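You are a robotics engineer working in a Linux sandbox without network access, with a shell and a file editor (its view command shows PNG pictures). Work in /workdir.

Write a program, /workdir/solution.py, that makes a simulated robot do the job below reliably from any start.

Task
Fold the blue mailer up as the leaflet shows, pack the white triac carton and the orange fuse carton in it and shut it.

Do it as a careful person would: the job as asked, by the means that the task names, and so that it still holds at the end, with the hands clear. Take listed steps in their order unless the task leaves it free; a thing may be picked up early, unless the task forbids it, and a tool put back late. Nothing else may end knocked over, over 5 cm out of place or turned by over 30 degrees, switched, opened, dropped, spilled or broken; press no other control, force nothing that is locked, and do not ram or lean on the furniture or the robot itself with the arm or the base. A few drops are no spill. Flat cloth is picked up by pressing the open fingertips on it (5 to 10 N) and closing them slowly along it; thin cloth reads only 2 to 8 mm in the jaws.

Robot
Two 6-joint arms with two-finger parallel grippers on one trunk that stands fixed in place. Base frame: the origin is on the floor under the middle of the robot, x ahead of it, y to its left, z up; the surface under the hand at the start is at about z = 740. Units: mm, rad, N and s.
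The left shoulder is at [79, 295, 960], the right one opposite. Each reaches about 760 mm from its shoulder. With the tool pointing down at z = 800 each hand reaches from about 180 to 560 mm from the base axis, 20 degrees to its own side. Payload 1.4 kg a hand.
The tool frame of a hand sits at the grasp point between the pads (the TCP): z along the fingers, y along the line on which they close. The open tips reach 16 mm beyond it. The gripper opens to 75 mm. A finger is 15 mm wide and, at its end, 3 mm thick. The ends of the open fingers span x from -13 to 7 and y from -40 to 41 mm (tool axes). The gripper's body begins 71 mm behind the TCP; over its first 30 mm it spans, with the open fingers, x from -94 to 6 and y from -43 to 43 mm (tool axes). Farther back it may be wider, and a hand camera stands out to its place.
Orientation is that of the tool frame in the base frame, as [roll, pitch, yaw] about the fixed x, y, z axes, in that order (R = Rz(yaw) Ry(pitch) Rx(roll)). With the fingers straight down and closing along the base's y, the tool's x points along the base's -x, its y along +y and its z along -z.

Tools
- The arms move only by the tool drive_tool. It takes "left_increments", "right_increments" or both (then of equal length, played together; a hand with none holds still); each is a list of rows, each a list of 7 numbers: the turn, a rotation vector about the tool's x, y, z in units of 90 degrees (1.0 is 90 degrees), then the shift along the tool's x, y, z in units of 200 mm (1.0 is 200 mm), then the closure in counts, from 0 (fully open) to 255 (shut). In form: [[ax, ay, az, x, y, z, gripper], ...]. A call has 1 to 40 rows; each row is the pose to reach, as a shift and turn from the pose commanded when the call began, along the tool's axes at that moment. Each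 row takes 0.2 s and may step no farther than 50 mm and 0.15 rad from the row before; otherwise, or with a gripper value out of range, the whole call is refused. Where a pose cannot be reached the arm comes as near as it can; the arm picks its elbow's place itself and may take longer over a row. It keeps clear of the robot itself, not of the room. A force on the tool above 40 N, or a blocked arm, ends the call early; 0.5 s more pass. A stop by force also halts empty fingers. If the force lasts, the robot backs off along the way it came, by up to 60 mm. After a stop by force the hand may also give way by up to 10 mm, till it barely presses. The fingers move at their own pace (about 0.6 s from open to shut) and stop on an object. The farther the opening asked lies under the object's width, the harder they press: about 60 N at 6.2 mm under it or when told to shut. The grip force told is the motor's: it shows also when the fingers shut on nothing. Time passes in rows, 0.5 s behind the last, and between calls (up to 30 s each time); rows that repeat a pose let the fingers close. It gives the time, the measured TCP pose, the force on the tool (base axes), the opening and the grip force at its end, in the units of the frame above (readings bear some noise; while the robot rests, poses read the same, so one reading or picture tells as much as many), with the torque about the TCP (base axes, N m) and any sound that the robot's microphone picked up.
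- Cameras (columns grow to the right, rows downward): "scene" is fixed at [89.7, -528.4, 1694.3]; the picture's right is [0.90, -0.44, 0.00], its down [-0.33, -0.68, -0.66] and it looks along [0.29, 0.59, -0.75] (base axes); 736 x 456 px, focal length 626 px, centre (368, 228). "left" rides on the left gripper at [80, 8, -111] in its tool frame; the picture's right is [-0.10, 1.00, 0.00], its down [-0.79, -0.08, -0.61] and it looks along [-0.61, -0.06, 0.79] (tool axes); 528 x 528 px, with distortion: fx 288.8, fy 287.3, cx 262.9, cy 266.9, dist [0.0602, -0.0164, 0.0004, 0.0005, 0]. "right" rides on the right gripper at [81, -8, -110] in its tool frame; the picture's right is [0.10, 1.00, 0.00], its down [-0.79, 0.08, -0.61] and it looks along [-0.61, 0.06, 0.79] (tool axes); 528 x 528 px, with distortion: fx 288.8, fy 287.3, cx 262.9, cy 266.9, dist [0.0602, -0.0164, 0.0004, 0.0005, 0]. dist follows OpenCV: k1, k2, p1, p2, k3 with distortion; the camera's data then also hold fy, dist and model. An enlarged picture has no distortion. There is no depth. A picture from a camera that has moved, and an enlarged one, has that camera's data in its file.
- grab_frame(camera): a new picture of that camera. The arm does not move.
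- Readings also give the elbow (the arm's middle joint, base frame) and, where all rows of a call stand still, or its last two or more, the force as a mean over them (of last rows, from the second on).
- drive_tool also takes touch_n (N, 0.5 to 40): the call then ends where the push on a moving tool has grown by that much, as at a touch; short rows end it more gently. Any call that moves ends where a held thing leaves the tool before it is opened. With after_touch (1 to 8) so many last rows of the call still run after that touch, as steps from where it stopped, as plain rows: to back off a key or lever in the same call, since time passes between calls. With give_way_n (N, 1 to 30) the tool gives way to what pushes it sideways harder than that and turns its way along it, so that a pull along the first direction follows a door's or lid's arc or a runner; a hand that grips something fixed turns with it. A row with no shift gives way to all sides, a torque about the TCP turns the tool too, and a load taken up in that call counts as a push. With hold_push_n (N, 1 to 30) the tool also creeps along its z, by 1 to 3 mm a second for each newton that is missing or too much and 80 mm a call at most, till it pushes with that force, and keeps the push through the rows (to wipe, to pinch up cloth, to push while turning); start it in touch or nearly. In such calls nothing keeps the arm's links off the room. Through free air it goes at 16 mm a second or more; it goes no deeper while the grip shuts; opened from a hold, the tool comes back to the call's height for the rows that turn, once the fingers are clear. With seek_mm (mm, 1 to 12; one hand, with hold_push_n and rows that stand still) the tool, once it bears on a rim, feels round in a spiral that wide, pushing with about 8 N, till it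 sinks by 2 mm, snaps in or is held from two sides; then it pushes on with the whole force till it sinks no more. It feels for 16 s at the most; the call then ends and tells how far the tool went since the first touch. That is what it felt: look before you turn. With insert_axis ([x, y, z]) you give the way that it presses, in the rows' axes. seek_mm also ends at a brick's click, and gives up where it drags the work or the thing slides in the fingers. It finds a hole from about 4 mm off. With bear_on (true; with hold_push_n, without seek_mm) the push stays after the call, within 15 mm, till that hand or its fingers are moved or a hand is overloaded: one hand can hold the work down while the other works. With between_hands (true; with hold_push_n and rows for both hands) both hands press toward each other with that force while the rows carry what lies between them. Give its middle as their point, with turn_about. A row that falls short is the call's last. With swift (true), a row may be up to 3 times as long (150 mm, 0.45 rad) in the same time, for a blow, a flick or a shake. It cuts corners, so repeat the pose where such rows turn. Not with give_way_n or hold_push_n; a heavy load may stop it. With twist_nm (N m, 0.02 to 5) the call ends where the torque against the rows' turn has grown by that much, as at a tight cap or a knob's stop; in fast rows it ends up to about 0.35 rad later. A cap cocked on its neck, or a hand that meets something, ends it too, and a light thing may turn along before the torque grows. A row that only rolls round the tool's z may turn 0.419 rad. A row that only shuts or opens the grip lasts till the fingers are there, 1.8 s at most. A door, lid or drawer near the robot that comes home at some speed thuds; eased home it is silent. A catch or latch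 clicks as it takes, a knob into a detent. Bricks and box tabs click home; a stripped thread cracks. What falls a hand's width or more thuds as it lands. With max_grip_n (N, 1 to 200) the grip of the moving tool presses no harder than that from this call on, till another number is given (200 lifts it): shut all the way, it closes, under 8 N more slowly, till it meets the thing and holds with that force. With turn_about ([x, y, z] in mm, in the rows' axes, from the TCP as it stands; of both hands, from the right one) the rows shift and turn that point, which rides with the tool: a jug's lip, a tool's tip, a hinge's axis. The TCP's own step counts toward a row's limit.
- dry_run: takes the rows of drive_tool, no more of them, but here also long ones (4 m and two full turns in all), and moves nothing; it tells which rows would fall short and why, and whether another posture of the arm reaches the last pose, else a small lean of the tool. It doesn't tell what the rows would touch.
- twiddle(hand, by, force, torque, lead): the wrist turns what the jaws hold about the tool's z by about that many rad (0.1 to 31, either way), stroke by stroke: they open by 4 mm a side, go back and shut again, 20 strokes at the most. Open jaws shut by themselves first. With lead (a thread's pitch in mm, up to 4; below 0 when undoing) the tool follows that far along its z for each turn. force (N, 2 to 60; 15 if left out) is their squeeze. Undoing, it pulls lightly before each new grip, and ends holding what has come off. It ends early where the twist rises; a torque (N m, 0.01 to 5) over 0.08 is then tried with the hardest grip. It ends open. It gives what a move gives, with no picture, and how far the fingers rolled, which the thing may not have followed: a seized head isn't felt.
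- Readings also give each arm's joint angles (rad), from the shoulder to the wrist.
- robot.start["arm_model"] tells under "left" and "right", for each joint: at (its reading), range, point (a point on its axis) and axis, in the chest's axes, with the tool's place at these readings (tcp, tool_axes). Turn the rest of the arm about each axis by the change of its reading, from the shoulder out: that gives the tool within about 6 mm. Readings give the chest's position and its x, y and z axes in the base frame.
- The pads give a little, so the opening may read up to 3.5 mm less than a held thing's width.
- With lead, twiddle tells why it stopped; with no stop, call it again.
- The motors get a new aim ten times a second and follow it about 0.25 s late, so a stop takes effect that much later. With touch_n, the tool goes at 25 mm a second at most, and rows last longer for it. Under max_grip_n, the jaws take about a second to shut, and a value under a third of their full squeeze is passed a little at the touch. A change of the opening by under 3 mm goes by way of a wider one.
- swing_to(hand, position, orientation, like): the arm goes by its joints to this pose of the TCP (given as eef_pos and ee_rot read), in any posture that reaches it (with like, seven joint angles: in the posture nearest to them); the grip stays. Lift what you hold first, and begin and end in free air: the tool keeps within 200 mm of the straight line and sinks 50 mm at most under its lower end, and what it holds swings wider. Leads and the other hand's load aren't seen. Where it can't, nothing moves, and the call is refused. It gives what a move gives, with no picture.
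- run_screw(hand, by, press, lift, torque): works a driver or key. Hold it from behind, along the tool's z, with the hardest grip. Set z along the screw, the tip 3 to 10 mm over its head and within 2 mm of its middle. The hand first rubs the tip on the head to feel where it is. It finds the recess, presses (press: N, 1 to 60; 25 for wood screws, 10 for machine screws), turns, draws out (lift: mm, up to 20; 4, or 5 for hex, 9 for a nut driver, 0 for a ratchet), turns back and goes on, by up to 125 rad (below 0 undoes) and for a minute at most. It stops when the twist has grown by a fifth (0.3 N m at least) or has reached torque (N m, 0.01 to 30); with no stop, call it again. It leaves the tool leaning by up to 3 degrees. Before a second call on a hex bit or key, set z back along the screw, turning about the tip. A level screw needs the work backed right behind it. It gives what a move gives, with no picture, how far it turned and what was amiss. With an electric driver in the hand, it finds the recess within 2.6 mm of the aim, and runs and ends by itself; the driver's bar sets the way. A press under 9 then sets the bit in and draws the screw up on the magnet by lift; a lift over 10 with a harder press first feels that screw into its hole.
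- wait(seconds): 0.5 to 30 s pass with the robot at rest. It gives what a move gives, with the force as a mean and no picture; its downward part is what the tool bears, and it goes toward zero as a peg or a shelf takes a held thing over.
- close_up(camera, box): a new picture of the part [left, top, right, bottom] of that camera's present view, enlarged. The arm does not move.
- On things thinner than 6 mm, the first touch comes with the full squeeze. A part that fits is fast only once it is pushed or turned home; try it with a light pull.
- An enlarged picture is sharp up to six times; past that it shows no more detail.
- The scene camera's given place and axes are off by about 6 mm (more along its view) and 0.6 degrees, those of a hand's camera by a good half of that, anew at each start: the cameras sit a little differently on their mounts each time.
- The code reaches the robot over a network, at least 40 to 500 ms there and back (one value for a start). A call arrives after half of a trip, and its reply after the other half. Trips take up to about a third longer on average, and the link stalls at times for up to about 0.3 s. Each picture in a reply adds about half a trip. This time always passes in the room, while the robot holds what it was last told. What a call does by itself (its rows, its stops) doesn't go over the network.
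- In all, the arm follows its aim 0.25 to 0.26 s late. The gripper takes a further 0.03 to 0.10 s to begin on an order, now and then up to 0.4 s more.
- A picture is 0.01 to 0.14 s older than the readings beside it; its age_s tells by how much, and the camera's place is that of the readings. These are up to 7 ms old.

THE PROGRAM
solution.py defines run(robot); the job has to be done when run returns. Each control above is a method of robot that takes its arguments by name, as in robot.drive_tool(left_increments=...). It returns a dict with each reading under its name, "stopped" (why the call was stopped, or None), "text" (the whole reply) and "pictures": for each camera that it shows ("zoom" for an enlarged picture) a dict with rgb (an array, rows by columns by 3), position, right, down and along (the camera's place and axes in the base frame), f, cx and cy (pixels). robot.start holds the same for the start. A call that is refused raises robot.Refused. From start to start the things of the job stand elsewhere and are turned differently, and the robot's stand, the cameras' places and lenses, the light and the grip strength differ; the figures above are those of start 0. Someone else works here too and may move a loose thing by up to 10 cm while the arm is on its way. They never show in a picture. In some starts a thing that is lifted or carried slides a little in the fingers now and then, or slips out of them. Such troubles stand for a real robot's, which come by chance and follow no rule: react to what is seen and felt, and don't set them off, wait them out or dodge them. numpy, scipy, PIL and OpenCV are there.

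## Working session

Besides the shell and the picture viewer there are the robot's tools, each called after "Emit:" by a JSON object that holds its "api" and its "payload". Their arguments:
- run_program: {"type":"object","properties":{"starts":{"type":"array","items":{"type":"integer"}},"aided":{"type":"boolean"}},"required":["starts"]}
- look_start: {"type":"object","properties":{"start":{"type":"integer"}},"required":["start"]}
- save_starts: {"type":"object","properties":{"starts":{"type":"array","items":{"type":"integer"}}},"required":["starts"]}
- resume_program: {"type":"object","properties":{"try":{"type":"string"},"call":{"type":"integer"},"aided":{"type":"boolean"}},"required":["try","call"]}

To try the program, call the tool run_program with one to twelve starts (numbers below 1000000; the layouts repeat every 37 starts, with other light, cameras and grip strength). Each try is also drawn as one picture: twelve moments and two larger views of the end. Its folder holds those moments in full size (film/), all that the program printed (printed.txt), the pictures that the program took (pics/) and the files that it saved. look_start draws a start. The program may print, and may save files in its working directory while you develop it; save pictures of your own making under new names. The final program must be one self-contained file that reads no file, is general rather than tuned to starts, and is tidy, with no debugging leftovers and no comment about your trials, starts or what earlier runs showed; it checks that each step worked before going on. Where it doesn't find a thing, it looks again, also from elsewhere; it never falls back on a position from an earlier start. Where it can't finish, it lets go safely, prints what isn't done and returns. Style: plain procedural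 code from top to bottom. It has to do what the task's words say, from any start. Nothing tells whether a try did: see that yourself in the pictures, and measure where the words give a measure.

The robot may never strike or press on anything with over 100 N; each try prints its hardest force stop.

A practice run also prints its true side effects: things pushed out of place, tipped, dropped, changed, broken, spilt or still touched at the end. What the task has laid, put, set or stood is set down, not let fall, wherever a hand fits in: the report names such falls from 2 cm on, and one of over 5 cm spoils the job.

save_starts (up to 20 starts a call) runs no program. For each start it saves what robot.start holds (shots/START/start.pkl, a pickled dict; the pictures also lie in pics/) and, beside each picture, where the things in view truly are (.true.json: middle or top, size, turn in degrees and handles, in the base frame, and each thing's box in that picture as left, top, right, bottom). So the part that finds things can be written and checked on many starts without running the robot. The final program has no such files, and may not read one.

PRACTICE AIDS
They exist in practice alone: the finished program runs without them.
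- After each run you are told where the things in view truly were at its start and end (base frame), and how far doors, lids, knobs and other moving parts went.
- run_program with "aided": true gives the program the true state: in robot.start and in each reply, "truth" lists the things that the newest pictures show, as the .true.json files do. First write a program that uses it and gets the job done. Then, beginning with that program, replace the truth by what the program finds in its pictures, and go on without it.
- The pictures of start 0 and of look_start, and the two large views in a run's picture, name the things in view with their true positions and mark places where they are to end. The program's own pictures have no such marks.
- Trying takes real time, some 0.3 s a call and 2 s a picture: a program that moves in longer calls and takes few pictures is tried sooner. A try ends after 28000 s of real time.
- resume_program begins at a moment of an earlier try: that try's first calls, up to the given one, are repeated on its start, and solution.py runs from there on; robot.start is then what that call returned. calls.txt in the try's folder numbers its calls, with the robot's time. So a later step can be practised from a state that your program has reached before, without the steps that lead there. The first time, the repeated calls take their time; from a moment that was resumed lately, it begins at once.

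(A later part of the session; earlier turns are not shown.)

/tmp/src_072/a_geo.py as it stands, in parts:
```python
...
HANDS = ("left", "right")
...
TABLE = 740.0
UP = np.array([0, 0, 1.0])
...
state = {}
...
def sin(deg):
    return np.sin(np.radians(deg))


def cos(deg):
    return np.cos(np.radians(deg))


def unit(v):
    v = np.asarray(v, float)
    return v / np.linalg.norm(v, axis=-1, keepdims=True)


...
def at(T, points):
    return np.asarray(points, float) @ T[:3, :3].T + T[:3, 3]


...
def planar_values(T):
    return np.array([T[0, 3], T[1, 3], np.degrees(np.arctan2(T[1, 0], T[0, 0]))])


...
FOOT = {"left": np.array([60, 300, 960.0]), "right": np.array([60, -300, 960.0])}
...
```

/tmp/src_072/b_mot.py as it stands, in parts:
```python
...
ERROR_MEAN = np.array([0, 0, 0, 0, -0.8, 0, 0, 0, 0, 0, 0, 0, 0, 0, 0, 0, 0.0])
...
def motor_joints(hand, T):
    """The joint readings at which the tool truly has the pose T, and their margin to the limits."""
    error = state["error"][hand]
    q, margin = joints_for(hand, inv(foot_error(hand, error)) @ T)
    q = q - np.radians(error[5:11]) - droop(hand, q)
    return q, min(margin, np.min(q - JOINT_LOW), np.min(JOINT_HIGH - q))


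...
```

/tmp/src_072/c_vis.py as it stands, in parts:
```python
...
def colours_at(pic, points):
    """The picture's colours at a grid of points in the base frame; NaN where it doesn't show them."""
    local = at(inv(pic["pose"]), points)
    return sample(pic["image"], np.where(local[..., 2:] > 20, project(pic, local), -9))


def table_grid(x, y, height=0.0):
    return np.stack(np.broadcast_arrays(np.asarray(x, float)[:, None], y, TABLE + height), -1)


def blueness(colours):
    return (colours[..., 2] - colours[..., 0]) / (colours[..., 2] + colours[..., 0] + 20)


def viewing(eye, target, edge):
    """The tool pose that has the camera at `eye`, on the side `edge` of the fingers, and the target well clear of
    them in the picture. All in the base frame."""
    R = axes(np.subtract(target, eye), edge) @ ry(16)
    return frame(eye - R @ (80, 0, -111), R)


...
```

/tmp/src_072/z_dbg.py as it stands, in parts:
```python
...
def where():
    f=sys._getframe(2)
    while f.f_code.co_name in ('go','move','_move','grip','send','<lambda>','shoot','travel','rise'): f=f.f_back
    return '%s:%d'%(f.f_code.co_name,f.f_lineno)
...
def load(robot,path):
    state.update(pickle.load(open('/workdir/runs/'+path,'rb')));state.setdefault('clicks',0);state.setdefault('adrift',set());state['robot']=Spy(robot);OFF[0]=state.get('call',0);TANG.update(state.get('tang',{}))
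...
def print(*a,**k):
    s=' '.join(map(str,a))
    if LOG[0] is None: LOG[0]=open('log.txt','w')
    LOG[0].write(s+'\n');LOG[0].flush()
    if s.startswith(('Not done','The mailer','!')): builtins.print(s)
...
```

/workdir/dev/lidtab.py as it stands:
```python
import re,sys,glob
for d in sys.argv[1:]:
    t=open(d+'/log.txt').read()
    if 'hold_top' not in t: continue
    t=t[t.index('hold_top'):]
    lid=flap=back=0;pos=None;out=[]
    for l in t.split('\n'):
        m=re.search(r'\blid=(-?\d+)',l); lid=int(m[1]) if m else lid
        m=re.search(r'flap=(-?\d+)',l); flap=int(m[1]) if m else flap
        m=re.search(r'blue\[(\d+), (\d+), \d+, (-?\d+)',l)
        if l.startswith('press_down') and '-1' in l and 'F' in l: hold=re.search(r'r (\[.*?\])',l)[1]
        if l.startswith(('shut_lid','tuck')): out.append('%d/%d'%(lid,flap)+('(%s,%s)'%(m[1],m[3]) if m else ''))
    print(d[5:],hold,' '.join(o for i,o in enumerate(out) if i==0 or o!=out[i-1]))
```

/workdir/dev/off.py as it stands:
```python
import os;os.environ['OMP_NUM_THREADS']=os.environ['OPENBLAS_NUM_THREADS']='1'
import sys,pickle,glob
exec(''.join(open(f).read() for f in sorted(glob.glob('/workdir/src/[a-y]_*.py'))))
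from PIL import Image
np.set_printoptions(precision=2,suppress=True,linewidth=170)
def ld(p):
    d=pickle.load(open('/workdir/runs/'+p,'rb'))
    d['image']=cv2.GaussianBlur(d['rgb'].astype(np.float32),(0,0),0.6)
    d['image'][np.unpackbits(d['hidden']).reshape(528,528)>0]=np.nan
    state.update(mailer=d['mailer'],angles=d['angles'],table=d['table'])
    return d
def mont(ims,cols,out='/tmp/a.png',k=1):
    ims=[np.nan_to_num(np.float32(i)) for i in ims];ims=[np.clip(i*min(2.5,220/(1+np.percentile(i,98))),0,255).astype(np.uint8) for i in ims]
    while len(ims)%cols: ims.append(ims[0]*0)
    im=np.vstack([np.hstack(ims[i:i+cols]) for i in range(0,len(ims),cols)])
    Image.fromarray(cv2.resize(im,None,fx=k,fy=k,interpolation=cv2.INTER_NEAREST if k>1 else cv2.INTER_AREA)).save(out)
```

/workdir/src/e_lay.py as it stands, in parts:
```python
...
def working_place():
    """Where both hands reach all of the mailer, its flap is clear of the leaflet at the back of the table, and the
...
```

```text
truly, at the start (base frame, mm): blue mailer middle [362.0, 169.0, 741.0], turned -89.0 degrees; white triac carton middle [530.0, -71.0, 749.0], turned -101.0 degrees; blue mailer inside top [366.0, 169.0, 743.0], turned -89.0 degrees; orange fuse carton middle [431.0, -131.0, 749.0], turned -103.0 degrees; scrap tray middle [335.0, -405.0, 751.0], turned -90.0 degrees; blue mailer front wall middle [275.0, 168.0, 741.0], turned to 0.0 degrees (shut 90.0, open 0.0); cartridge fuse middle [369.0, -580.0, 751.0], turned -90.0 degrees; red thumb nut middle [503.0, -370.0, 790.0], turned -90.0 degrees; blue mailer left front ear middle [275.0, 283.0, 741.0], turned to -0.0 degrees (shut 90.0, open 0.0); fuse rest middle [390.0, -580.0, 745.0], turned -90.0 degrees; cartridge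 fuse middle [413.0, -580.0, 751.0], turned -90.0 degrees; scorched processor middle [335.0, -225.0, 757.0], turned -90.0 degrees; blue mailer left outer wall middle [360.0, 293.0, 741.0], turned to -0.0 degrees (shut 90.0, open 0.0); blue mailer right front ear middle [277.0, 53.0, 741.0], turned to -0.0 degrees (shut 90.0, open 0.0); finned cooler middle [503.0, -320.0, 780.0], turned -90.0 degrees; chip stand middle [335.0, -225.0, 747.0], turned -90.0 degrees
truly, at the end (base frame, mm): white triac carton middle [399.0, 153.0, 752.0], turned 179.0 degrees; scrap tray middle [335.0, -405.0, 751.0], turned -90.0 degrees; cartridge fuse middle [369.0, -580.0, 751.0], turned -90.0 degrees; blue mailer left wall top middle [394.0, 209.0, 803.0], turned to 82.7 degrees (shut 90.0, open 0.0); fuse rest middle [390.0, -580.0, 745.0], turned -90.0 degrees; scorched processor middle [335.0, -225.0, 757.0], turned -90.0 degrees; blue mailer left front ear middle [361.0, 209.0, 772.0], turned to 89.5 degrees (shut 90.0, open 0.0); red thumb nut middle [503.0, -370.0, 790.0], turned -90.0 degrees; cartridge fuse middle [413.0, -580.0, 751.0], turned -90.0 degrees; chip stand middle [335.0, -225.0, 747.0], turned -90.0 degrees; blue mailer left outer wall middle [394.0, 212.0, 772.0], turned to 89.6 degrees (shut 90.0, open 0.0); blue mailer left inner wall middle [394.0, 205.0, 773.0], turned to 96.6 degrees (shut 90.0, open 0.0); blue mailer left lid wing middle [394.0, 201.0, 778.0], turned to 90.1 degrees (shut 90.0, open 0.0); finned cooler middle [503.0, -320.0, 780.0], turned -90.0 degrees; ring choke middle [365.0, -650.0, 746.0], turned -90.0 degrees; processor middle [503.0, -320.0, 764.0], turned -90.0 degrees
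truly, parts that move: blue mailer front wall turns from 90 (shut) to 0 (open) degrees: 0 at the start, 0 to 146.3 on the way, 87.2 at the end; blue mailer left front ear turns from 90 (shut) to 0 (open) degrees: -0 at the start, -27.7 to 155 on the way, 89.5 at the end; blue mailer left outer wall turns from 90 (shut) to 0 (open) degrees: -0 at the start, -0 to 90.4 on the way, 89.6 at the end; blue mailer right front ear turns from 90 (shut) to 0 (open) degrees: -0 at the start, -20.1 to 149.2 on the way, 89.5 at the end; blue mailer back wall turns from 90 (shut) to 0 (open) degrees: -0 at the start, -0 to 148 on the way, 91 at the end; blue mailer right back ear turns from 90 (shut) to 0 (open) degrees: 0 at the start, -27.8 to 151.5 on the way, 89.5 at the end; blue mailer right outer wall turns from 90 (shut) to 0 (open) degrees: -0 at the start, -0 to 90.4 on the way, 89.6 at the end; blue mailer lid turns from 90 (shut) to 0 (open) degrees: -0 at the start, -12.9 to 91.4 on the way, 91.3 at the end
The mailer is folded, packed and shut.

start 81: the program ran to its end; ended at 1001 s after 506 calls; force stops 0; side effects: none; picture: runs/073_start81/film.png
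truly, at the start (base frame, mm): blue mailer middle [334.0, 206.0, 741.0], turned -95.0 degrees; white triac carton middle [323.0, -107.0, 749.0], turned -31.0 degrees; blue mailer inside top [338.0, 206.0, 743.0], turned -95.0 degrees; orange fuse carton middle [479.0, -70.0, 749.0], turned 49.0 degrees; scrap tray middle [335.0, -405.0, 751.0], turned -90.0 degrees; red thumb nut middle [503.0, -370.0, 790.0], turned -90.0 degrees; scorched processor middle [335.0, -225.0, 757.0], turned -90.0 degrees; blue mailer front wall middle [248.0, 214.0, 741.0], turned to -0.0 degrees (shut 90.0, open 0.0); cartridge fuse middle [369.0, -580.0, 751.0], turned -90.0 degrees; chip stand middle [335.0, -225.0, 747.0], turned -90.0 degrees; blue mailer left outer wall middle [345.0, 330.0, 741.0], turned to -0.0 degrees (shut 90.0, open 0.0); blue mailer left front ear middle [259.0, 328.0, 741.0], turned to -0.0 degrees (shut 90.0, open 0.0); finned cooler middle [503.0, -320.0, 780.0], turned -90.0 degrees; fuse rest middle [390.0, -580.0, 745.0], turned -90.0 degrees; cartridge fuse middle [413.0, -580.0, 751.0], turned -90.0 degrees; red thumb nut middle [503.0, -270.0, 790.0], turned -90.0 degrees
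truly, at the end (base frame, mm): white triac carton middle [400.0, 157.0, 752.0], turned -176.0 degrees; scrap tray middle [335.0, -405.0, 751.0], turned -90.0 degrees; cartridge fuse middle [369.0, -580.0, 751.0], turned -90.0 degrees; scorched processor middle [335.0, -225.0, 757.0], turned -90.0 degrees; red thumb nut middle [503.0, -370.0, 790.0], turned -90.0 degrees; fuse rest middle [390.0, -580.0, 745.0], turned -90.0 degrees; blue mailer left wall top middle [390.0, 214.0, 803.0], turned to 80.4 degrees (shut 90.0, open 0.0); chip stand middle [335.0, -225.0, 747.0], turned -90.0 degrees; blue mailer left front ear middle [357.0, 211.0, 772.0], turned to 89.5 degrees (shut 90.0, open 0.0); cartridge fuse middle [413.0, -580.0, 751.0], turned -90.0 degrees; blue mailer left outer wall middle [390.0, 217.0, 772.0], turned to 89.6 degrees (shut 90.0, open 0.0); blue mailer left inner wall middle [390.0, 210.0, 774.0], turned to 98.8 degrees (shut 90.0, open 0.0); blue mailer left lid wing middle [390.0, 205.0, 780.0], turned to 91.1 degrees (shut 90.0, open 0.0); finned cooler middle [503.0, -320.0, 780.0], turned -90.0 degrees; processor middle [503.0, -320.0, 764.0], turned -90.0 degrees; mainboard middle [495.0, -320.0, 760.0], turned -90.0 degrees
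truly, parts that move: blue mailer front wall turns from 90 (shut) to 0 (open) degrees: -0 at the start, -0 to 145.2 on the way, 86.7 at the end; blue mailer left outer wall turns from 90 (shut) to 0 (open) degrees: -0 at the start, -0 to 90.4 on the way, 89.6 at the end; blue mailer left front ear turns from 90 (shut) to 0 (open) degrees: -0 at the start, -24.6 to 152.7 on the way, 89.5 at the end; blue mailer left wall top turns from 90 (shut) to 0 (open) degrees: 0 at the start, 0 to 98.2 on the way, 80.4 at the end; blue mailer right back ear turns from 90 (shut) to 0 (open) degrees: 0 at the start, -27.8 to 149.8 on the way, 89.5 at the end; blue mailer back wall turns from 90 (shut) to 0 (open) degrees: -0 at the start, -0 to 147.9 on the way, 91.3 at the end; blue mailer right lid wing turns from 90 (shut) to 0 (open) degrees: 0 at the start, -11.4 to 136.4 on the way, 87.9 at the end; blue mailer right outer wall turns from 90 (shut) to 0 (open) degrees: -0 at the start, -0 to 90.4 on the way, 89.6 at the end
The mailer is folded, packed and shut.

start 83: the program ran to its end; ended at 882 s after 450 calls; force stops 0; side effects: none; picture: runs/073_start83/film.png
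truly, at the start (base frame, mm): blue mailer middle [396.0, 77.0, 741.0], turned -65.0 degrees; white triac carton middle [496.0, -202.0, 749.0], turned 170.0 degrees; blue mailer inside top [399.0, 79.0, 743.0], turned -65.0 degrees; orange fuse carton middle [618.0, -65.0, 749.0], turned 93.0 degrees; blue mailer left front ear middle [270.0, 145.0, 741.0], turned to -0.0 degrees (shut 90.0, open 0.0); blue mailer left outer wall middle [344.0, 190.0, 741.0], turned to -0.0 degrees (shut 90.0, open 0.0); blue mailer left wall top middle [329.0, 220.0, 741.0], turned to 0.0 degrees (shut 90.0, open 0.0); blue mailer front wall middle [317.0, 41.0, 741.0], turned to 0.0 degrees (shut 90.0, open 0.0); blue mailer left inner wall middle [315.0, 250.0, 741.0], turned to 0.0 degrees (shut 90.0, open 0.0); scrap tray middle [335.0, -455.0, 751.0], turned -90.0 degrees; blue mailer left back ear middle [425.0, 217.0, 741.0], turned to 0.0 degrees (shut 90.0, open 0.0); blue mailer back wall middle [475.0, 114.0, 741.0], turned to -0.0 degrees (shut 90.0, open 0.0); scorched processor middle [335.0, -275.0, 757.0], turned -90.0 degrees; blue mailer right front ear middle [366.0, -63.0, 741.0], turned to -0.0 degrees (shut 90.0, open 0.0); cartridge fuse middle [369.0, -630.0, 751.0], turned -90.0 degrees; red thumb nut middle [503.0, -420.0, 790.0], turned -90.0 degrees
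truly, at the end (base frame, mm): white triac carton middle [398.0, 164.0, 752.0], turned -178.0 degrees; scrap tray middle [335.0, -455.0, 751.0], turned -90.0 degrees; scorched processor middle [335.0, -275.0, 757.0], turned -90.0 degrees; chip stand middle [335.0, -275.0, 747.0], turned -90.0 degrees; blue mailer left wall top middle [391.0, 220.0, 803.0], turned to 80.8 degrees (shut 90.0, open 0.0); blue mailer left front ear middle [358.0, 220.0, 772.0], turned to 89.5 degrees (shut 90.0, open 0.0); red thumb nut middle [503.0, -420.0, 790.0], turned -90.0 degrees; blue mailer left outer wall middle [391.0, 224.0, 772.0], turned to 89.6 degrees (shut 90.0, open 0.0); blue mailer left inner wall middle [391.0, 217.0, 774.0], turned to 98.4 degrees (shut 90.0, open 0.0); finned cooler middle [503.0, -370.0, 780.0], turned -90.0 degrees; blue mailer left lid wing middle [392.0, 212.0, 778.0], turned to 90.9 degrees (shut 90.0, open 0.0); red thumb nut middle [503.0, -320.0, 790.0], turned -90.0 degrees; processor middle [503.0, -370.0, 764.0], turned -90.0 degrees; cartridge fuse middle [369.0, -630.0, 751.0], turned -90.0 degrees; mainboard middle [495.0, -370.0, 760.0], turned -90.0 degrees; fuse rest middle [390.0, -630.0, 745.0], turned -90.0 degrees
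truly, parts that move: blue mailer left front ear turns from 90 (shut) to 0 (open) degrees: -0 at the start, -26.4 to 152.2 on the way, 89.5 at the end; blue mailer left outer wall turns from 90 (shut) to 0 (open) degrees: -0 at the start, -0 to 90.4 on the way, 89.6 at the end; blue mailer left wall top turns from 90 (shut) to 0 (open) degrees: 0 at the start, 0 to 98.8 on the way, 80.8 at the end; blue mailer front wall turns from 90 (shut) to 0 (open) degrees: 0 at the start, 0 to 145.8 on the way, 87.1 at the end; blue mailer left inner wall turns from 90 (shut) to 0 (open) degrees: 0 at the start, 0 to 109.8 on the way, 98.4 at the end; blue mailer left back ear turns from 90 (shut) to 0 (open) degrees: 0 at the start, -30.7 to 150.7 on the way, 89.5 at the end; blue mailer back wall turns from 90 (shut) to 0 (open) degrees: -0 at the start, -0 to 148.8 on the way, 91.3 at the end; blue mailer right front ear turns from 90 (shut) to 0 (open) degrees: -0 at the start, -18.6 to 151.3 on the way, 89.5 at the end
The mailer is folded, packed and shut.

start 84: the program ran to its end; ended at 1019 s after 479 calls; force stops 1, the hardest at 40 N; side effects: none; picture: runs/073_start84/film.png
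truly, at the start (base frame, mm): blue mailer middle [403.0, 125.0, 741.0], turned -101.0 degrees; white triac carton middle [602.0, -236.0, 749.0], turned -163.0 degrees; blue mailer inside top [407.0, 124.0, 743.0], turned -101.0 degrees; orange fuse carton middle [494.0, -170.0, 749.0], turned 103.0 degrees; blue mailer front wall middle [318.0, 141.0, 741.0], turned to 0.0 degrees (shut 90.0, open 0.0); blue mailer right front ear middle [297.0, 28.0, 741.0], turned to -0.0 degrees (shut 90.0, open 0.0); blue mailer left front ear middle [341.0, 254.0, 741.0], turned to -0.0 degrees (shut 90.0, open 0.0); blue mailer right outer wall middle [379.0, 3.0, 741.0], turned to -0.0 degrees (shut 90.0, open 0.0); scrap tray middle [385.0, -455.0, 751.0], turned -90.0 degrees; blue mailer left outer wall middle [426.0, 247.0, 741.0], turned to -0.0 degrees (shut 90.0, open 0.0); blue mailer right wall top middle [373.0, -30.0, 741.0], turned to 0.0 degrees (shut 90.0, open 0.0); blue mailer back wall middle [489.0, 108.0, 741.0], turned to -0.0 degrees (shut 90.0, open 0.0); blue mailer left wall top middle [433.0, 280.0, 741.0], turned to 0.0 degrees (shut 90.0, open 0.0); blue mailer right inner wall middle [367.0, -63.0, 741.0], turned to 0.0 degrees (shut 90.0, open 0.0); blue mailer right back ear middle [465.0, -4.0, 741.0], turned to 0.0 degrees (shut 90.0, open 0.0); blue mailer left back ear middle [509.0, 222.0, 741.0], turned to 0.0 degrees (shut 90.0, open 0.0)
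truly, at the end (base frame, mm): white triac carton middle [392.0, 162.0, 752.0], turned -177.0 degrees; scrap tray middle [385.0, -455.0, 751.0], turned -90.0 degrees; scorched processor middle [385.0, -275.0, 757.0], turned -90.0 degrees; chip stand middle [385.0, -275.0, 747.0], turned -90.0 degrees; blue mailer left wall top middle [386.0, 217.0, 803.0], turned to 80.6 degrees (shut 90.0, open 0.0); blue mailer left front ear middle [353.0, 216.0, 772.0], turned to 89.5 degrees (shut 90.0, open 0.0); blue mailer left outer wall middle [386.0, 221.0, 772.0], turned to 89.6 degrees (shut 90.0, open 0.0); blue mailer left inner wall middle [386.0, 213.0, 774.0], turned to 98.6 degrees (shut 90.0, open 0.0); blue mailer left lid wing middle [387.0, 208.0, 778.0], turned to 92.1 degrees (shut 90.0, open 0.0); cartridge fuse middle [419.0, -630.0, 751.0], turned -90.0 degrees; red thumb nut middle [553.0, -420.0, 790.0], turned -90.0 degrees; fuse rest middle [440.0, -630.0, 745.0], turned -90.0 degrees; finned cooler middle [553.0, -370.0, 780.0], turned -90.0 degrees; red thumb nut middle [553.0, -320.0, 790.0], turned -90.0 degrees; processor middle [553.0, -370.0, 764.0], turned -90.0 degrees; cartridge fuse middle [463.0, -630.0, 751.0], turned -90.0 degrees
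truly, parts that move: blue mailer front wall turns from 90 (shut) to 0 (open) degrees: 0 at the start, -0.5 to 146.3 on the way, 87.2 at the end; blue mailer right front ear turns from 90 (shut) to 0 (open) degrees: -0 at the start, -20.6 to 154.1 on the way, 89.5 at the end; blue mailer left front ear turns from 90 (shut) to 0 (open) degrees: -0 at the start, -27.7 to 153.6 on the way, 89.5 at the end; blue mailer right outer wall turns from 90 (shut) to 0 (open) degrees: -0 at the start, -0 to 90.4 on the way, 89.6 at the end; blue mailer left outer wall turns from 90 (shut) to 0 (open) degrees: -0 at the start, -0 to 90.4 on the way, 89.6 at the end; blue mailer right wall top turns from 90 (shut) to 0 (open) degrees: 0 at the start, -0.1 to 99.3 on the way, 81.3 at the end; blue mailer back wall turns from 90 (shut) to 0 (open) degrees: -0 at the start, -0 to 148.4 on the way, 91.3 at the end; blue mailer left wall top turns from 90 (shut) to 0 (open) degrees: 0 at the start, -0.1 to 97.7 on the way, 80.6 at the end
The mailer is folded, packed and shut.

start 85: the program ran to its end; ended at 964 s after 482 calls; force stops 0; side effects: none; picture: runs/073_start85/film.png
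truly, at the start (base frame, mm): blue mailer middle [490.0, 36.0, 741.0], turned -123.0 degrees; white triac carton middle [525.0, -308.0, 749.0], turned 157.0 degrees; blue mailer inside top [494.0, 34.0, 743.0], turned -123.0 degrees; orange fuse carton middle [621.0, -211.0, 749.0], turned -34.0 degrees; blue mailer front wall middle [417.0, 83.0, 741.0], turned to 0.0 degrees (shut 90.0, open 0.0); blue mailer right front ear middle [356.0, -14.0, 741.0], turned to -0.0 degrees (shut 90.0, open 0.0); scrap tray middle [435.0, -555.0, 751.0], turned -90.0 degrees; blue mailer left front ear middle [480.0, 179.0, 741.0], turned to -0.0 degrees (shut 90.0, open 0.0); blue mailer right outer wall middle [423.0, -68.0, 741.0], turned to -0.0 degrees (shut 90.0, open 0.0); blue mailer right wall top middle [405.0, -97.0, 741.0], turned to 0.0 degrees (shut 90.0, open 0.0); cartridge fuse middle [469.0, -730.0, 751.0], turned -90.0 degrees; blue mailer right inner wall middle [387.0, -125.0, 741.0], turned to 0.0 degrees (shut 90.0, open 0.0); blue mailer left outer wall middle [557.0, 141.0, 741.0], turned to -0.0 degrees (shut 90.0, open 0.0); scorched processor middle [435.0, -375.0, 757.0], turned -90.0 degrees; chip stand middle [435.0, -375.0, 747.0], turned -90.0 degrees; fuse rest middle [490.0, -730.0, 745.0], turned -90.0 degrees
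truly, at the end (base frame, mm): scorched processor middle [435.0, -375.0, 757.0], turned -90.0 degrees; chip stand middle [435.0, -375.0, 747.0], turned -90.0 degrees; blue mailer left wall top middle [382.0, 200.0, 803.0], turned to 81.0 degrees (shut 90.0, open 0.0); blue mailer left outer wall middle [381.0, 203.0, 772.0], turned to 89.6 degrees (shut 90.0, open 0.0); scrap tray middle [435.0, -555.0, 751.0], turned -90.0 degrees; blue mailer left inner wall middle [382.0, 196.0, 774.0], turned to 98.3 degrees (shut 90.0, open 0.0); blue mailer left lid wing middle [383.0, 192.0, 778.0], turned to 90.1 degrees (shut 90.0, open 0.0); blue mailer front wall middle [328.0, 108.0, 772.0], turned to 89.8 degrees (shut 90.0, open 0.0); blue mailer tuck flap middle [331.0, 108.0, 771.0], turned to 87.8 degrees (shut 90.0, open 0.0); blue mailer lid middle [386.0, 110.0, 800.0], turned to 91.8 degrees (shut 90.0, open 0.0); red thumb nut middle [603.0, -420.0, 790.0], turned -90.0 degrees; blue mailer back wall middle [441.0, 112.0, 772.0], turned to 90.6 degrees (shut 90.0, open 0.0); finned cooler middle [603.0, -470.0, 780.0], turned -90.0 degrees; red thumb nut middle [603.0, -520.0, 790.0], turned -90.0 degrees; mainboard middle [595.0, -470.0, 760.0], turned -90.0 degrees; cartridge fuse middle [469.0, -730.0, 751.0], turned -90.0 degrees
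truly, parts that move: blue mailer front wall turns from 90 (shut) to 0 (open) degrees: 0 at the start, -0.6 to 144.9 on the way, 89.8 at the end; blue mailer right front ear turns from 90 (shut) to 0 (open) degrees: -0 at the start, -16.7 to 151.2 on the way, 89.5 at the end; blue mailer left front ear turns from 90 (shut) to 0 (open) degrees: -0 at the start, -23.9 to 151.9 on the way, 89.5 at the end; blue mailer right outer wall turns from 90 (shut) to 0 (open) degrees: -0 at the start, -0 to 90.5 on the way, 89.6 at the end; blue mailer right wall top turns from 90 (shut) to 0 (open) degrees: 0 at the start, -0.2 to 98.4 on the way, 83.3 at the end; blue mailer right inner wall turns from 90 (shut) to 0 (open) degrees: 0 at the start, -0.1 to 110.8 on the way, 96 at the end; blue mailer left outer wall turns from 90 (shut) to 0 (open) degrees: -0 at the start, -0 to 90.4 on the way, 89.6 at the end; blue mailer left wall top turns from 90 (shut) to 0 (open) degrees: 0 at the start, 0 to 97.1 on the way, 81 at the end
The mailer is folded, packed and shut.

start 93: the program ran to its end; ended at 931 s after 480 calls; force stops 0; side effects: none; picture: runs/073_start93/film.png
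truly, at the start (base frame, mm): blue mailer middle [389.0, 195.0, 741.0], turned -80.0 degrees; white triac carton middle [512.0, -124.0, 749.0], turned 123.0 degrees; blue mailer inside top [393.0, 196.0, 743.0], turned -80.0 degrees; orange fuse carton middle [358.0, -125.0, 749.0], turned -51.0 degrees; blue mailer left front ear middle [285.0, 293.0, 741.0], turned to -0.0 degrees (shut 90.0, open 0.0); blue mailer left outer wall middle [368.0, 317.0, 741.0], turned to -0.0 degrees (shut 90.0, open 0.0); blue mailer front wall middle [304.0, 180.0, 741.0], turned to 0.0 degrees (shut 90.0, open 0.0); blue mailer left wall top middle [362.0, 351.0, 741.0], turned to 0.0 degrees (shut 90.0, open 0.0); scrap tray middle [335.0, -405.0, 751.0], turned -90.0 degrees; blue mailer left inner wall middle [356.0, 383.0, 741.0], turned to 0.0 degrees (shut 90.0, open 0.0); blue mailer left back ear middle [454.0, 323.0, 741.0], turned to 0.0 degrees (shut 90.0, open 0.0); blue mailer back wall middle [475.0, 211.0, 741.0], turned to -0.0 degrees (shut 90.0, open 0.0); blue mailer right front ear middle [325.0, 67.0, 741.0], turned to -0.0 degrees (shut 90.0, open 0.0); blue mailer right outer wall middle [411.0, 73.0, 741.0], turned to -0.0 degrees (shut 90.0, open 0.0); red thumb nut middle [503.0, -370.0, 790.0], turned -90.0 degrees; cartridge fuse middle [369.0, -580.0, 751.0], turned -90.0 degrees
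truly, at the end (base frame, mm): white triac carton middle [400.0, 150.0, 752.0], turned -1.0 degrees; scrap tray middle [335.0, -405.0, 751.0], turned -90.0 degrees; cartridge fuse middle [369.0, -580.0, 751.0], turned -90.0 degrees; scorched processor middle [335.0, -225.0, 757.0], turned -90.0 degrees; fuse rest middle [390.0, -580.0, 745.0], turned -90.0 degrees; red thumb nut middle [503.0, -370.0, 790.0], turned -90.0 degrees; blue mailer left wall top middle [398.0, 206.0, 803.0], turned to 81.8 degrees (shut 90.0, open 0.0); cartridge fuse middle [413.0, -580.0, 751.0], turned -90.0 degrees; chip stand middle [335.0, -225.0, 747.0], turned -90.0 degrees; blue mailer left front ear middle [365.0, 206.0, 772.0], turned to 89.5 degrees (shut 90.0, open 0.0); blue mailer left outer wall middle [398.0, 210.0, 772.0], turned to 89.6 degrees (shut 90.0, open 0.0); blue mailer left inner wall middle [398.0, 202.0, 773.0], turned to 97.5 degrees (shut 90.0, open 0.0); blue mailer left lid wing middle [399.0, 198.0, 778.0], turned to 89.0 degrees (shut 90.0, open 0.0); finned cooler middle [503.0, -320.0, 780.0], turned -90.0 degrees; processor middle [503.0, -320.0, 764.0], turned -90.0 degrees; ring choke middle [365.0, -650.0, 746.0], turned -90.0 degrees
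truly, parts that move: blue mailer left front ear turns from 90 (shut) to 0 (open) degrees: -0 at the start, -27.9 to 153.6 on the way, 89.5 at the end; blue mailer left outer wall turns from 90 (shut) to 0 (open) degrees: -0 at the start, -0 to 90.4 on the way, 89.6 at the end; blue mailer front wall turns from 90 (shut) to 0 (open) degrees: 0 at the start, 0 to 146.6 on the way, 87.1 at the end; blue mailer left wall top turns from 90 (shut) to 0 (open) degrees: 0 at the start, 0 to 99 on the way, 81.8 at the end; blue mailer left inner wall turns from 90 (shut) to 0 (open) degrees: 0 at the start, 0 to 110.1 on the way, 97.5 at the end; blue mailer left back ear turns from 90 (shut) to 0 (open) degrees: 0 at the start, -27.8 to 151.7 on the way, 89.5 at the end; blue mailer back wall turns from 90 (shut) to 0 (open) degrees: -0 at the start, -0 to 148 on the way, 91.3 at the end; blue mailer right front ear turns from 90 (shut) to 0 (open) degrees: -0 at the start, -21.7 to 151.6 on the way, 89.5 at the end
The mailer is folded, packed and shut.
```

```bash
cd /workdir && python3 dev/lidtab.py runs/073_start*; awk '/SAVED laid/{f=1} f' runs/073_start45/log.txt | cut -c1-200 | grep -v "^view_box\|^stand_by" | head -70; grep -B1 -A1 "passed its limit" runs/073_start*/log.txt | cut -c1-220
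```

```text
073_start37 [91 -3 61] 7/114 14/116 24/116 34/118(408,-89) 42/123 51/124 57/126 61/123 67/120 67/102 78/98 91/88
073_start51 [89 -3 61] 6/112 14/114 25/118 33/116 39/123 50/127 50/125 58/121 65/118 67/102 78/98 91/88
073_start53 [88 -6 59] 5/114 14/114 31/115 31/118 26/128 28/125 34/125 49/117 63/110 66/110 66/115 66/102 78/98 90/89
073_start75 [89 -4 61] 4/113 13/115 26/117 30/126 37/126 46/126 59/116 67/112 67/115 67/102 78/98 90/89
073_start76 [89 -3 61] 7/114 14/114 25/117 33/116 42/119 52/125 49/125 58/120 66/117 68/102 78/98 90/90
073_start80 [88 -5 61] 7/113 14/113 27/113 38/116 48/119 57/123 60/125 66/122 66/102 79/98 91/88
073_start81 [94 -6 58] 6/115 13/120 18/124 22/129 24/136(392,-87) 24/136 30/139 30/143(391,-87) 58/125(391,-87) 68/122 68/122(396,-86) 68/102 80/97 91/88 88/91
073_start83 [91 -4 60] 6/116 13/117 21/123 31/123 39/120 52/124 59/124 62/124 68/120 68/102 80/97 91/88
073_start84 [91 -3 60] 4/111 14/115 24/115 35/119 45/121 54/124 54/128 54/123 63/118 72/113 68/102 78/98 90/89
073_start85 [91 -1 62] 6/109 16/113 34/106 34/108 34/112 30/125 32/121 35/115 41/115 52/113 63/108 65/108 63/113 65/120 61/120 64/116 72/108 72/102 80/98 90/89 92/88 92/88(385,-88) 92/88
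073_start93 [88 -3 60] 4/113 13/116 26/119 26/116 31/124 38/129 38/128 46/122 60/119 69/115 69/121 67/102 78/98 90/90 91/90
SAVED laid call 118 t 229.7
scoop:1406 #119 r [  71 -108   63] off [ 0  1 -2] F [ 1 -1  2] g59.8/0 
scoop:1409 #120 r [  72 -103   11] off [1 0 0] F [0 0 0] g59.8/0 
scoop:1410 #121 r [ 74 -86   3] off [2 3 1] F [ 0  5 -3] g60.5/2 
scoop:1411 #122 r [ 74 -85  11] off [2 4 0] F [0 4 0] g60.5/2 blue[378, 128, 744, -90, 2] back=2
scoop:1412 #123 r [ 73 -85  12] off [2 4 0] F [-1  4  0] g60.2/2 
scoop:1415 #124 r [ 69 -86  31] off [ 2 -2 -4] F [1 1 3] g60.2/2 blue[378, 128, 747, -90, 5] back=5
fold_front:1457 #125 r [ 62   2 136] off [-3 -1  3] F [0 2 0] g60.2/0 blue[402, 128, 788, -90, 55] back=55 front=5 Louter=2 Router=2
fold_front:1458 #126 r [ 62  -8 130] off [ 0  0 -2] F [ 1 -1  1] g2.4/56 blue[407, 128, 791, -90, 61] back=61 front=9
fold_front:1461 #127 r [ 62 -58  77] off [ 0  0 -2] F [ 3 -2  0] g2.4/56 blue[383, 128, 765, -90, 25] back=25 front=44
draw_back:1386 #128 l [11 91 33] off [ 1 -1 -1] F [0 0 0] g0.0/44 
fold_front:1463 #129 l [-76  49  69] off [-1 -1 -1] F [0 0 0] g0.0/43 
fold_front:1464 #130 r [ 62 -62  34] off [0 0 0] F [ 1  0 -1] g2.4/56 blue[378, 128, 743, -90, 1] back=4 front=78 Louter=1
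press_down:1379 #131 l [-68  29  17] off [-2 -1  2] F [ 1  0 -2] g0.0/43 
press_down:1380 #132 l [-70  25   2] off [-4 -5 -2] F [  1   0 -25] g0.0/43 blue[378, 128, 741, -90, 0]
fold_front:1468 #133 r [ 62 -30  22] off [ 0 -1  3] F [ 0  1 -2] g2.4/56 blue[378, 128, 743, -90, 2] front=143 LfrontE=-18 RfrontE=-12 Router=0
fold_front:1472 #134 r [ 62 -30  20] off [ 0 -1  1] F [ 0  1 -3] g2.4/57 front=145 LfrontE=-23 RfrontE=-16
fold_front:1472 #135 r [ 63 -29  18] off [ 1 -1 -1] F [ 0  1 -5] g2.8/57 blue[378, 128, 742, -90, 0] LfrontE=-26 RfrontE=-18
fold_front:1474 #137 r [ 63 -56  33] off [ 1  1 -2] F [-2  1 -3] g2.4/56 front=91 LfrontE=-14 RfrontE=-8
fold_front:1475 #138 r [ 63 -58  31] off [ 1 -1 -3] F [1 0 1] g40.2/0 front=87
fold_front:1477 #139 r [ 99 -55 108] off [0 2 0] F [-1  0 -1] g40.2/0 
fold_front:1479 #140 l [-68  16   0] off [ -2 -14  -4] F [  2   2 -29] g0.0/43 
  MEASURE #143 r True moved [1.7 0.5 0.6] {'front': 86, 'back': 2, 'LfrontE': -13, 'RfrontE': -9} err [-1.5  2.7  0.6]
SAVED front call 144 t 308.9
fold_back:1497 #145 r [190  59 110] off [ 0 -1  0] F [0 0 0] g50.0/0 
fold_back:1498 #146 r [143 167  63] off [1 0 0] F [0 0 0] g50.0/0 
fold_back:1499 #147 r [ 97 167  51] off [ 0 -1  1] F [0 0 0] g50.0/0 
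fold_back:1500 #148 r [115  50 105] off [  0 -11  -2] F [0 0 0] g50.0/0 
fold_back:1501 #149 r [115  74 102] off [-1 -9  0] F [0 0 0] g0.0/40 
withdraw:1391 #150 r [116  81 103] off [ 0 -2  0] F [-1  1  0] g39.9/0 
withdraw:1392 #151 r [159  86 126] off [ 1 -1 -3] F [0 0 0] g39.9/0 
  MEASURE #153 r True moved [ 0.5 -0.4  0. ] {'back': 2} err [-1.1  3.2  0.7]
fold_back:1497 #155 r [190  60 111] off [0 0 1] F [0 0 0] g50.0/0 
fold_back:1498 #156 r [142 173  46] off [0 0 0] F [0 0 1] g50.0/0 
fold_back:1499 #157 r [ 97 172  36] off [ 0 -1  1] F [0 0 0] g50.0/0 
fold_back:1500 #158 r [114  52 106] off [-2 -8 -1] F [0 0 0] g50.0/0 
fold_back:1501 #159 r [115  75 101] off [-1 -8 -1] F [0 0 0] g0.0/40 
withdraw:1391 #160 r [116  81 102] off [ 1 -2 -1] F [-1  1  0] g39.9/0 
withdraw:1392 #161 r [158  87 125] off [ 1 -1 -3] F [ 1 -1  1] g39.9/0 
  MEASURE #163 r True moved [-0.1 -0.1 -0. ] {'back': 3} err [-1.   2.1  0.6]
fold_back:1497 #165 r [191  60 111] off [1 0 1] F [0 0 0] g50.0/0 
fold_back:1498 #166 r [142 176  48] off [0 2 2] F [0 0 1] g50.0/0 
fold_back:1499 #167 r [ 96 172  36] off [-1 -1  2] F [0 0 0] g50.0/0 
fold_back:1500 #168 r [114  53 106] off [-1 -7 -1] F [0 0 0] g50.0/0 
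fold_back:1501 #169 r [115  75 102] off [ 0 -8 -1] F [0 0 0] g0.0/28 
withdraw:1391 #170 r [117  80 101] off [ 1 -3 -1] F [-1  1  0] g39.9/0 
withdraw:1392 #171 r [158  87 127] off [ 0 -1 -2] F [0 0 0] g39.9/0 
  MEASURE #173 r True moved [-0.  0.  0.] {'back': 3} err [-1.   2.1  0.7]
fold_back:1497 #175 r [190  60 111] off [0 0 1] F [0 0 0] g50.0/0 
fold_back:1498 #176 r [141 174  47] off [-1  1  1] F [0 0 1] g50.0/0 
fold_back:1499 #177 r [ 97 172  35] off [ 0 -1  1] F [0 0 0] g50.0/0 
fold_back:1500 #178 r [116  50 105] off [  0 -10  -1] F [-1  1  0] g50.0/0 
fold_back:1501 #179 r [114  74 102] off [-1 -9  0] F [0 0 0] g0.0/38 
withdraw:1391 #180 r [116  80 102] off [ 0 -3 -1] F [0 1 0] g39.9/0 
withdraw:1392 #181 r [158  88 126] off [ 0  0 -3] F [1 0 1] g39.9/0 
  MEASURE #183 r True moved [ 0.2 -0.3 -0.1] {'back': 3} err [-0.8  2.2  0.5]
Not done: fold the mailer, pack the cartons, shut the lid (the back wall does not stay up).
let_go:1974 #185 r [220 -21 129] off [ 0 -1 -1] F [0 0 1] g74.9/0 
let_go:1975 #186 r [220 -21 129] off [ 0 -1 -1] F [0 0 1] g74.9/0 
let_go:1976 #187 r [220 -21 129] off [ 0 -1 -1] F [0 0 1] g74.9/0 
let_go:1974 #188 l [-66  23   7] off [ 0 -5  3] F [ 2  3 -5] g0.0/43 
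let_go:1975 #189 l [-65  32  11] off [1 3 7] F [ 1  1 -4] g19.9/0 blue[377, 125, 742, -89, 0]
let_go:1976 #190 l [-66  28 131] off [0 0 1] F [ 1  1 -2] g19.9/0 blue[378, 125, 750, -89, 9] back=10
rest:688 #191 l [-292 -117  162] off [ 1 -2 -2] F [0 0 2] g74.9/0 
rest:688 #192 r [ 548 -125  162] off [ 0 -1 -2] F [0 0 2] g74.9/0 
runs/073_start37/log.txt-fold_front:1474 #224 r [ 62 -55  34] off [ 0  2 -1] F [ 0  0 -1] g2.0/60 blue[403, 115, 743, -89, 1] front=90 LfrontE=-12 RfrontE=-7
runs/073_start37/log.txt:   NOTE #225 ['stopped in row 1 (left hand): the force on the tool passed its limit at 40 N (the readings are from after the stop); the commanded pose is now the mea']
runs/073_start37/log.txt-fold_front:1475 #225 r [ 63 -54  33] off [0 0 0] F [1 0 1] g40.3/0 blue[405, 113, 743, -89, 1] front=87
--
runs/073_start53/log.txt-fold_front:1472 #215 r [ 57 -15  15] off [-5 13 -2] F [ 4 -3  0] g2.6/53 front=145 LfrontE=-22 RfrontE=-15
runs/073_start53/log.txt:   NOTE #216 ['stopped in row 2 (right hand): the force on the tool passed its limit at 40 N (the readings are from after the stop); the commanded pose is now the me']
runs/073_start53/log.txt-fold_front:1472 #216 r [49 -4 20] off [0 0 0] F [-1  0 -1] g2.6/53 blue[397, 138, 743, -88, 2]
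--
runs/073_start75/log.txt-fold_front:1457 #143 r [ 60  -5 134] off [-5 -8  1] F [ 0  3 -1] g60.2/1 blue[411, 126, 787, -86, 53] back=52 front=5 Louter=3 Router=2
runs/073_start75/log.txt:   NOTE #144 ['stopped in row 2 (left hand): the force on the tool passed its limit at 40 N (the readings are from after the stop); the commanded pose is now the mea']
runs/073_start75/log.txt-fold_front:1458 #144 r [ 60  -9 131] off [0 0 0] F [0 1 0] g2.5/58 blue[421, 127, 792, -86, 59] back=56 Louter=1 lid=2
--
runs/073_start84/log.txt-fold_front:1474 #156 r [ 60 -54  36] off [-2  2  1] F [-1  0 -3] g2.2/57 front=90 LfrontE=-13 RfrontE=-8
runs/073_start84/log.txt:   NOTE #157 ['stopped in row 1 (left hand): the force on the tool passed its limit at 40 N (the readings are from after the stop); the commanded pose is now the mea']
runs/073_start84/log.txt-fold_front:1475 #157 r [ 61 -53  35] off [0 0 0] F [ 1 -1  1] g40.3/0 blue[390, 123, 743, -88, 2] front=87
```

```bash
cd /workdir && python3 - <<'E'
exec(open('dev/off.py').read())
for d in sorted(glob.glob('/workdir/runs/07[23]_start*')+glob.glob('/workdir/runs/067_start*')):
    try: s=pickle.load(open(d+'/state_laid.pkl','rb'))
    except: continue
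    state.update(s)
    ps=sorted(glob.glob(d+'/shot0*'));tr=None
    for p in ps[8:20]:
        for t in pickle.load(open(p,'rb'))['truth']:
            if t['name']=='scrap tray': tr=t['centre']
    print(d[14:],[int(v) for v in s['table']],'true front',tr and tr[0]-85,'goal',planar_values(working_place()),'mailer',np.round(planar_values(s['mailer'])),'true',s['tang']['blue mailer'][[0,1,3]])
ims=[]
for p in sorted(glob.glob('/workdir/runs/073_start45/shot*')):
    d=pickle.load(open(p,'rb'))
    if d['where'].startswith('find_table') or d['call'] in(143,):ims.append(d['rgb'])
mont(ims,3)
E
```

```text
067_start11 [354, 288] true front 350.0 goal [405. 117. -88.] mailer [403. 117. -87.] true [393. 109. -88.]
067_start16 [238, 420] true front 250.0 goal [382. 123. -88.] mailer [380. 124. -88.] true [388. 129. -87.]
067_start19 [240, 424] true front 250.0 goal [384. 122. -88.] mailer [385. 121. -87.] true [398. 117. -87.]
067_start37 [250, 432] true front 250.0 goal [394. 120. -88.] mailer [394. 119. -88.] true [398. 118. -88.]
067_start38 [248, 328] true front 250.0 goal [392. 120. -88.] mailer [394. 119. -87.] true [391. 121. -86.]
067_start39 [248, 334] true front 250.0 goal [392. 126. -88.] mailer [393. 125. -86.] true [397. 126. -85.]
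067_start40 [242, 324] true front 250.0 goal [386. 122. -88.] mailer [389. 123. -86.] true [401. 122. -87.]
067_start43 [242, 430] true front 250.0 goal [386. 122. -88.] mailer [383. 124. -90.] true [399. 117. -90.]
067_start44 [238, 426] true front 250.0 goal [382. 123. -88.] mailer [377. 128. -89.] true [384. 130. -89.]
067_start46 [244, 378] true front 250.0 goal [388. 121. -88.] mailer [387. 123. -88.] true [396. 124. -88.]
067_start47 [296, 378] true front 300.0 goal [378. 124. -88.] mailer [381. 127. -88.] true [387. 124. -88.]
067_start48 [356, 286] true front 350.0 goal [407. 115. -88.] mailer [409. 118. -87.] true [399. 109. -88.]
072_start40 [240, 324] true front 250.0 goal [384. 122. -88.] mailer [382. 119. -86.] true [394. 117. -87.]
072_start41 [354, 336] true front 350.0 goal [405. 128. -88.] mailer [402. 131. -89.] true [391. 133. -89.]
072_start42 [248, 478] true front 250.0 goal [392. 120. -88.] mailer [392. 122. -88.] true [398. 114. -89.]
072_start45 [202, 330] true front 200.0 goal [361. 128. -88.] mailer [365. 130. -88.] true [368. 129. -89.]
072_start49 [266, 440] true front 250.0 goal [365. 127. -88.] mailer [361. 130. -88.] true [347. 136. -88.]
072_start50 [256, 382] true front 250.0 goal [400. 118. -88.] mailer [397. 118. -89.] true [398. 114. -90.]
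072_start51 [240, 484] true front 250.0 goal [384. 122. -88.] mailer [381. 120. -89.] true [392. 118. -90.]
072_start52 [296, 326] true front 300.0 goal [378. 124. -88.] mailer [377. 126. -88.] true [376. 131. -88.]
072_start53 [238, 422] true front 250.0 goal [382. 123. -88.] mailer [379. 128. -89.] true [387. 133. -87.]
072_start54 [348, 332] true front 350.0 goal [399. 124. -88.] mailer [401. 130. -87.] true [403. 129. -88.]
072_start55 [302, 382] true front 300.0 goal [378. 124. -88.] mailer [378. 127. -89.] true [384. 129. -89.]
073_start37 [252, 430] true front 250.0 goal [396. 119. -88.] mailer [398. 116. -89.] true [401. 114. -90.]
073_start45 [288, 332] true front 200.0 goal [378. 124. -88.] mailer [375. 129. -90.] true [378. 128. -90.]
073_start51 [246, 476] true front 250.0 goal [390. 121. -88.] mailer [388. 124. -89.] true [399. 122. -89.]
073_start53 [238, 426] true front 250.0 goal [382. 123. -88.] mailer [379. 128. -89.] true [387. 134. -88.]
073_start75 [246, 330] true front 250.0 goal [390. 122. -88.] mailer [391. 123. -87.] true [388. 125. -87.]
073_start76 [244, 332] true front 250.0 goal [388. 124. -88.] mailer [389. 125. -87.] true [393. 125. -86.]
073_start80 [238, 434] true front 250.0 goal [382. 123. -88.] mailer [386. 122. -90.] true [402. 116. -91.]
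073_start81 [240, 426] true front 250.0 goal [384. 122. -88.] mailer [381. 123. -89.] true [388. 124. -88.]
073_start83 [242, 378] true front 250.0 goal [386. 122. -88.] mailer [382. 129. -89.] true [390. 129. -89.]
073_start84 [296, 382] true front 300.0 goal [378. 124. -88.] mailer [379. 125. -87.] true [385. 122. -87.]
073_start85 [352, 284] true front 350.0 goal [403. 113. -88.] mailer [403. 111. -86.] true [392. 103. -87.]
073_start93 [236, 428] true front 250.0 goal [380. 123. -88.] mailer [379. 122. -87.] true [392. 118. -87.]
```

View /tmp/a.png

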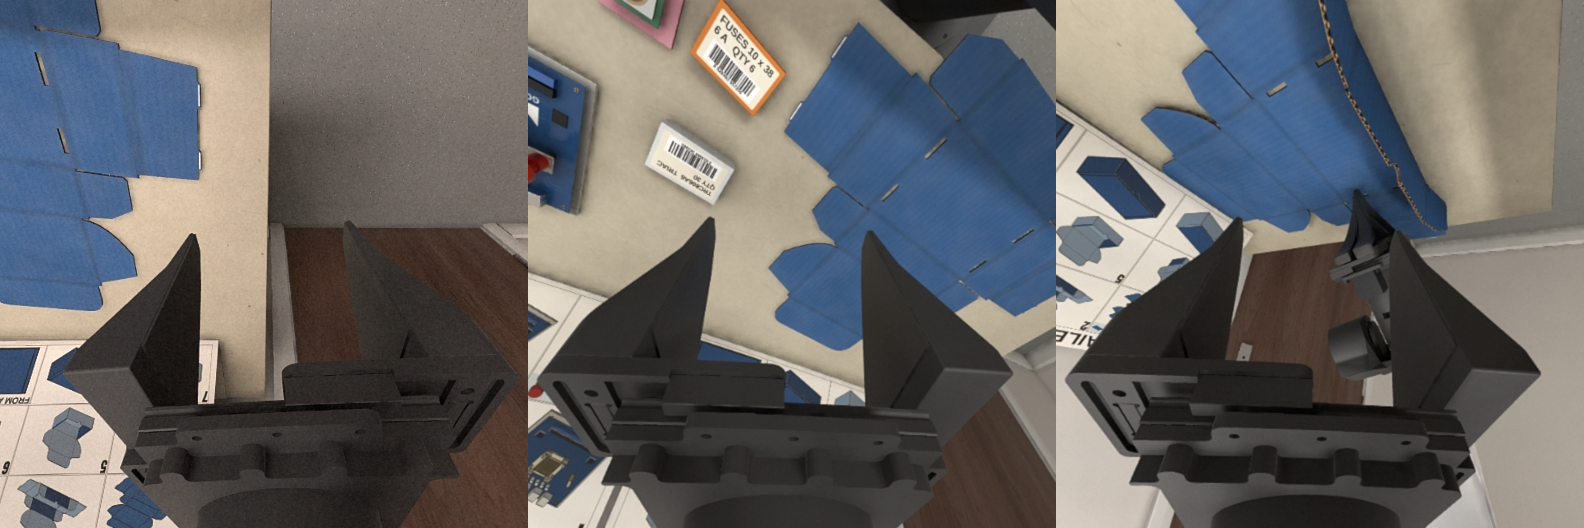

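```bash
cd /workdir && python3 - <<'E'
exec(open('dev/off.py').read())
ims=[]
def prof(pic,along,across,axis,kind):
    grid = table_grid(along, across) if axis == 0 else table_grid(across, along).swapaxes(0, 1)
    c = colours_at(pic, grid)
    v=np.log(c[...,0]+10) if kind==0 else 4*np.log((c[...,0]+10)/(c[...,2]+10))
    v=np.where(blueness(c)<0.1,v,np.nan)
    return np.clip(v[4:]-v[:-4],-.3,.3)
for d in sorted(glob.glob('/workdir/runs/07[23]_start*')):
    ps=[p for p in sorted(glob.glob(d+'/shot0*'))[:16] if pickle.load(open(p,'rb'))['where'].startswith('find_table')]
    o=d[14:]
    for p,(along,axis) in zip(ps,((np.arange(600,200,-2),1),(np.arange(150,450,2),0))):
        pic=ld(p[14:])
        across=np.arange(-350,50,4) if axis==0 else np.arange(250,500,4)
        a,b=prof(pic,along,across,axis,0),prof(pic,along,across,axis,1)
        for r in (np.nansum(a,1),np.nansum(b,1),np.nansum(np.minimum(a,b),1)):
            k=r.argmax();q=r.copy();q[max(k-8,0):k+8]=0
            o+='  %d:%.0f/%.0f'%(along[k+2],r[k],q.max())
        o+=' |'
        if axis==0: ims.append(cv2.resize(pic['rgb'][:330],None,fx=.5,fy=.5))
    print(o)
mont(ims,6)
state['error']={h:ERROR_MEAN.copy() for h in HANDS}
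for x,y in((330,-170),(290,-190),(270,-220),(250,-220)):
    target=np.array([x,y,TABLE]);ahead=unit((target-FOOT['right'])*(1,1,0))
    T=viewing(target+330*(cos(16)*UP-sin(16)*ahead),target,-ahead);print(x,y,motor_joints('right',T),T[:3,3],at(T,(110,0,-120)))
E
```

```text
072_start37  434:13/1  434:13/1  434:13/0 |  252:21/6  244:12/10  246:6/0 |
072_start40  322:19/3  326:17/2  326:17/0 |  240:17/6  238:17/3  240:16/0 |
072_start41  332:11/2  340:11/1  338:9/0 |  352:28/4  352:28/4  352:28/1 |
072_start42
072_start45  332:19/3  332:17/2  332:17/0 |  202:6/5  400:5/5  200:5/4 |
072_start49  440:10/1  440:10/1  440:10/0 |  266:25/7  264:25/5  264:22/1 |
072_start50  382:18/1  386:11/2  382:10/0 |  258:23/6  256:23/5  256:23/0 |
072_start51
072_start52  326:15/1  330:14/1  328:13/0 |  296:20/6  298:20/3  298:20/1 |
072_start53
072_start54  336:11/2  336:10/2  336:9/0 |  346:21/5  348:20/4  348:20/0 |
072_start55  378:15/1  380:9/1  380:9/0 |  306:28/8  304:28/4  304:28/3 |
073_start37  430:13/1  432:13/1  430:13/0 |  254:21/6  246:13/10  248:8/1 |
073_start45  332:19/3  332:17/2  332:17/0 |  202:5/5  400:5/5  198:5/4 |
073_start51  478:14/0  478:14/1  478:14/0 |  246:22/6  246:22/6  246:22/1 |
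073_start53
073_start75  330:18/3  332:17/2  332:17/0 |  248:22/6  246:23/3  246:21/1 |
073_start76  332:19/2  332:19/2  332:19/0 |  244:22/6  242:22/5  244:22/2 |
073_start80
073_start81  426:9/0  428:8/2  426:7/0 |  240:21/6  240:21/4  240:21/0 |
073_start83  374:19/1  380:11/1  378:11/0 |  244:23/5  242:22/4  242:22/1 |
073_start84  384:16/1  384:9/1  384:9/0 |  298:25/6  296:24/4  296:24/1 |
073_start85  286:12/1  288:11/2  284:10/0 |  350:20/7  350:18/2  350:18/1 |
073_start93
330 -170 (array([ 0.45,  0.25,  0.12, -0.36,  0.01,  0.  ]), np.float64(0.32396727416429744)) [ 320.12 -174.75  946.22] [ 221.01 -222.47 1066.22]
290 -190 (array([ 0.44,  0.08,  0.31, -0.39,  0.01,  0.  ]), np.float64(0.3511929578251186)) [ 280.11 -194.73  946.22] [ 180.88 -242.19 1066.22]
270 -220 (array([ 0.36, -0.03,  0.43, -0.39,  0.  ,  0.  ]), np.float64(0.3527772697984695)) [ 259.76 -223.9   946.22] [ 156.96 -263.06 1066.22]
250 -220 (array([ 0.4 , -0.11,  0.5 , -0.38,  0.01,  0.  ]), np.float64(0.3467364736867833)) [ 239.9  -224.25  946.22] [ 138.52 -266.94 1066.22]
```

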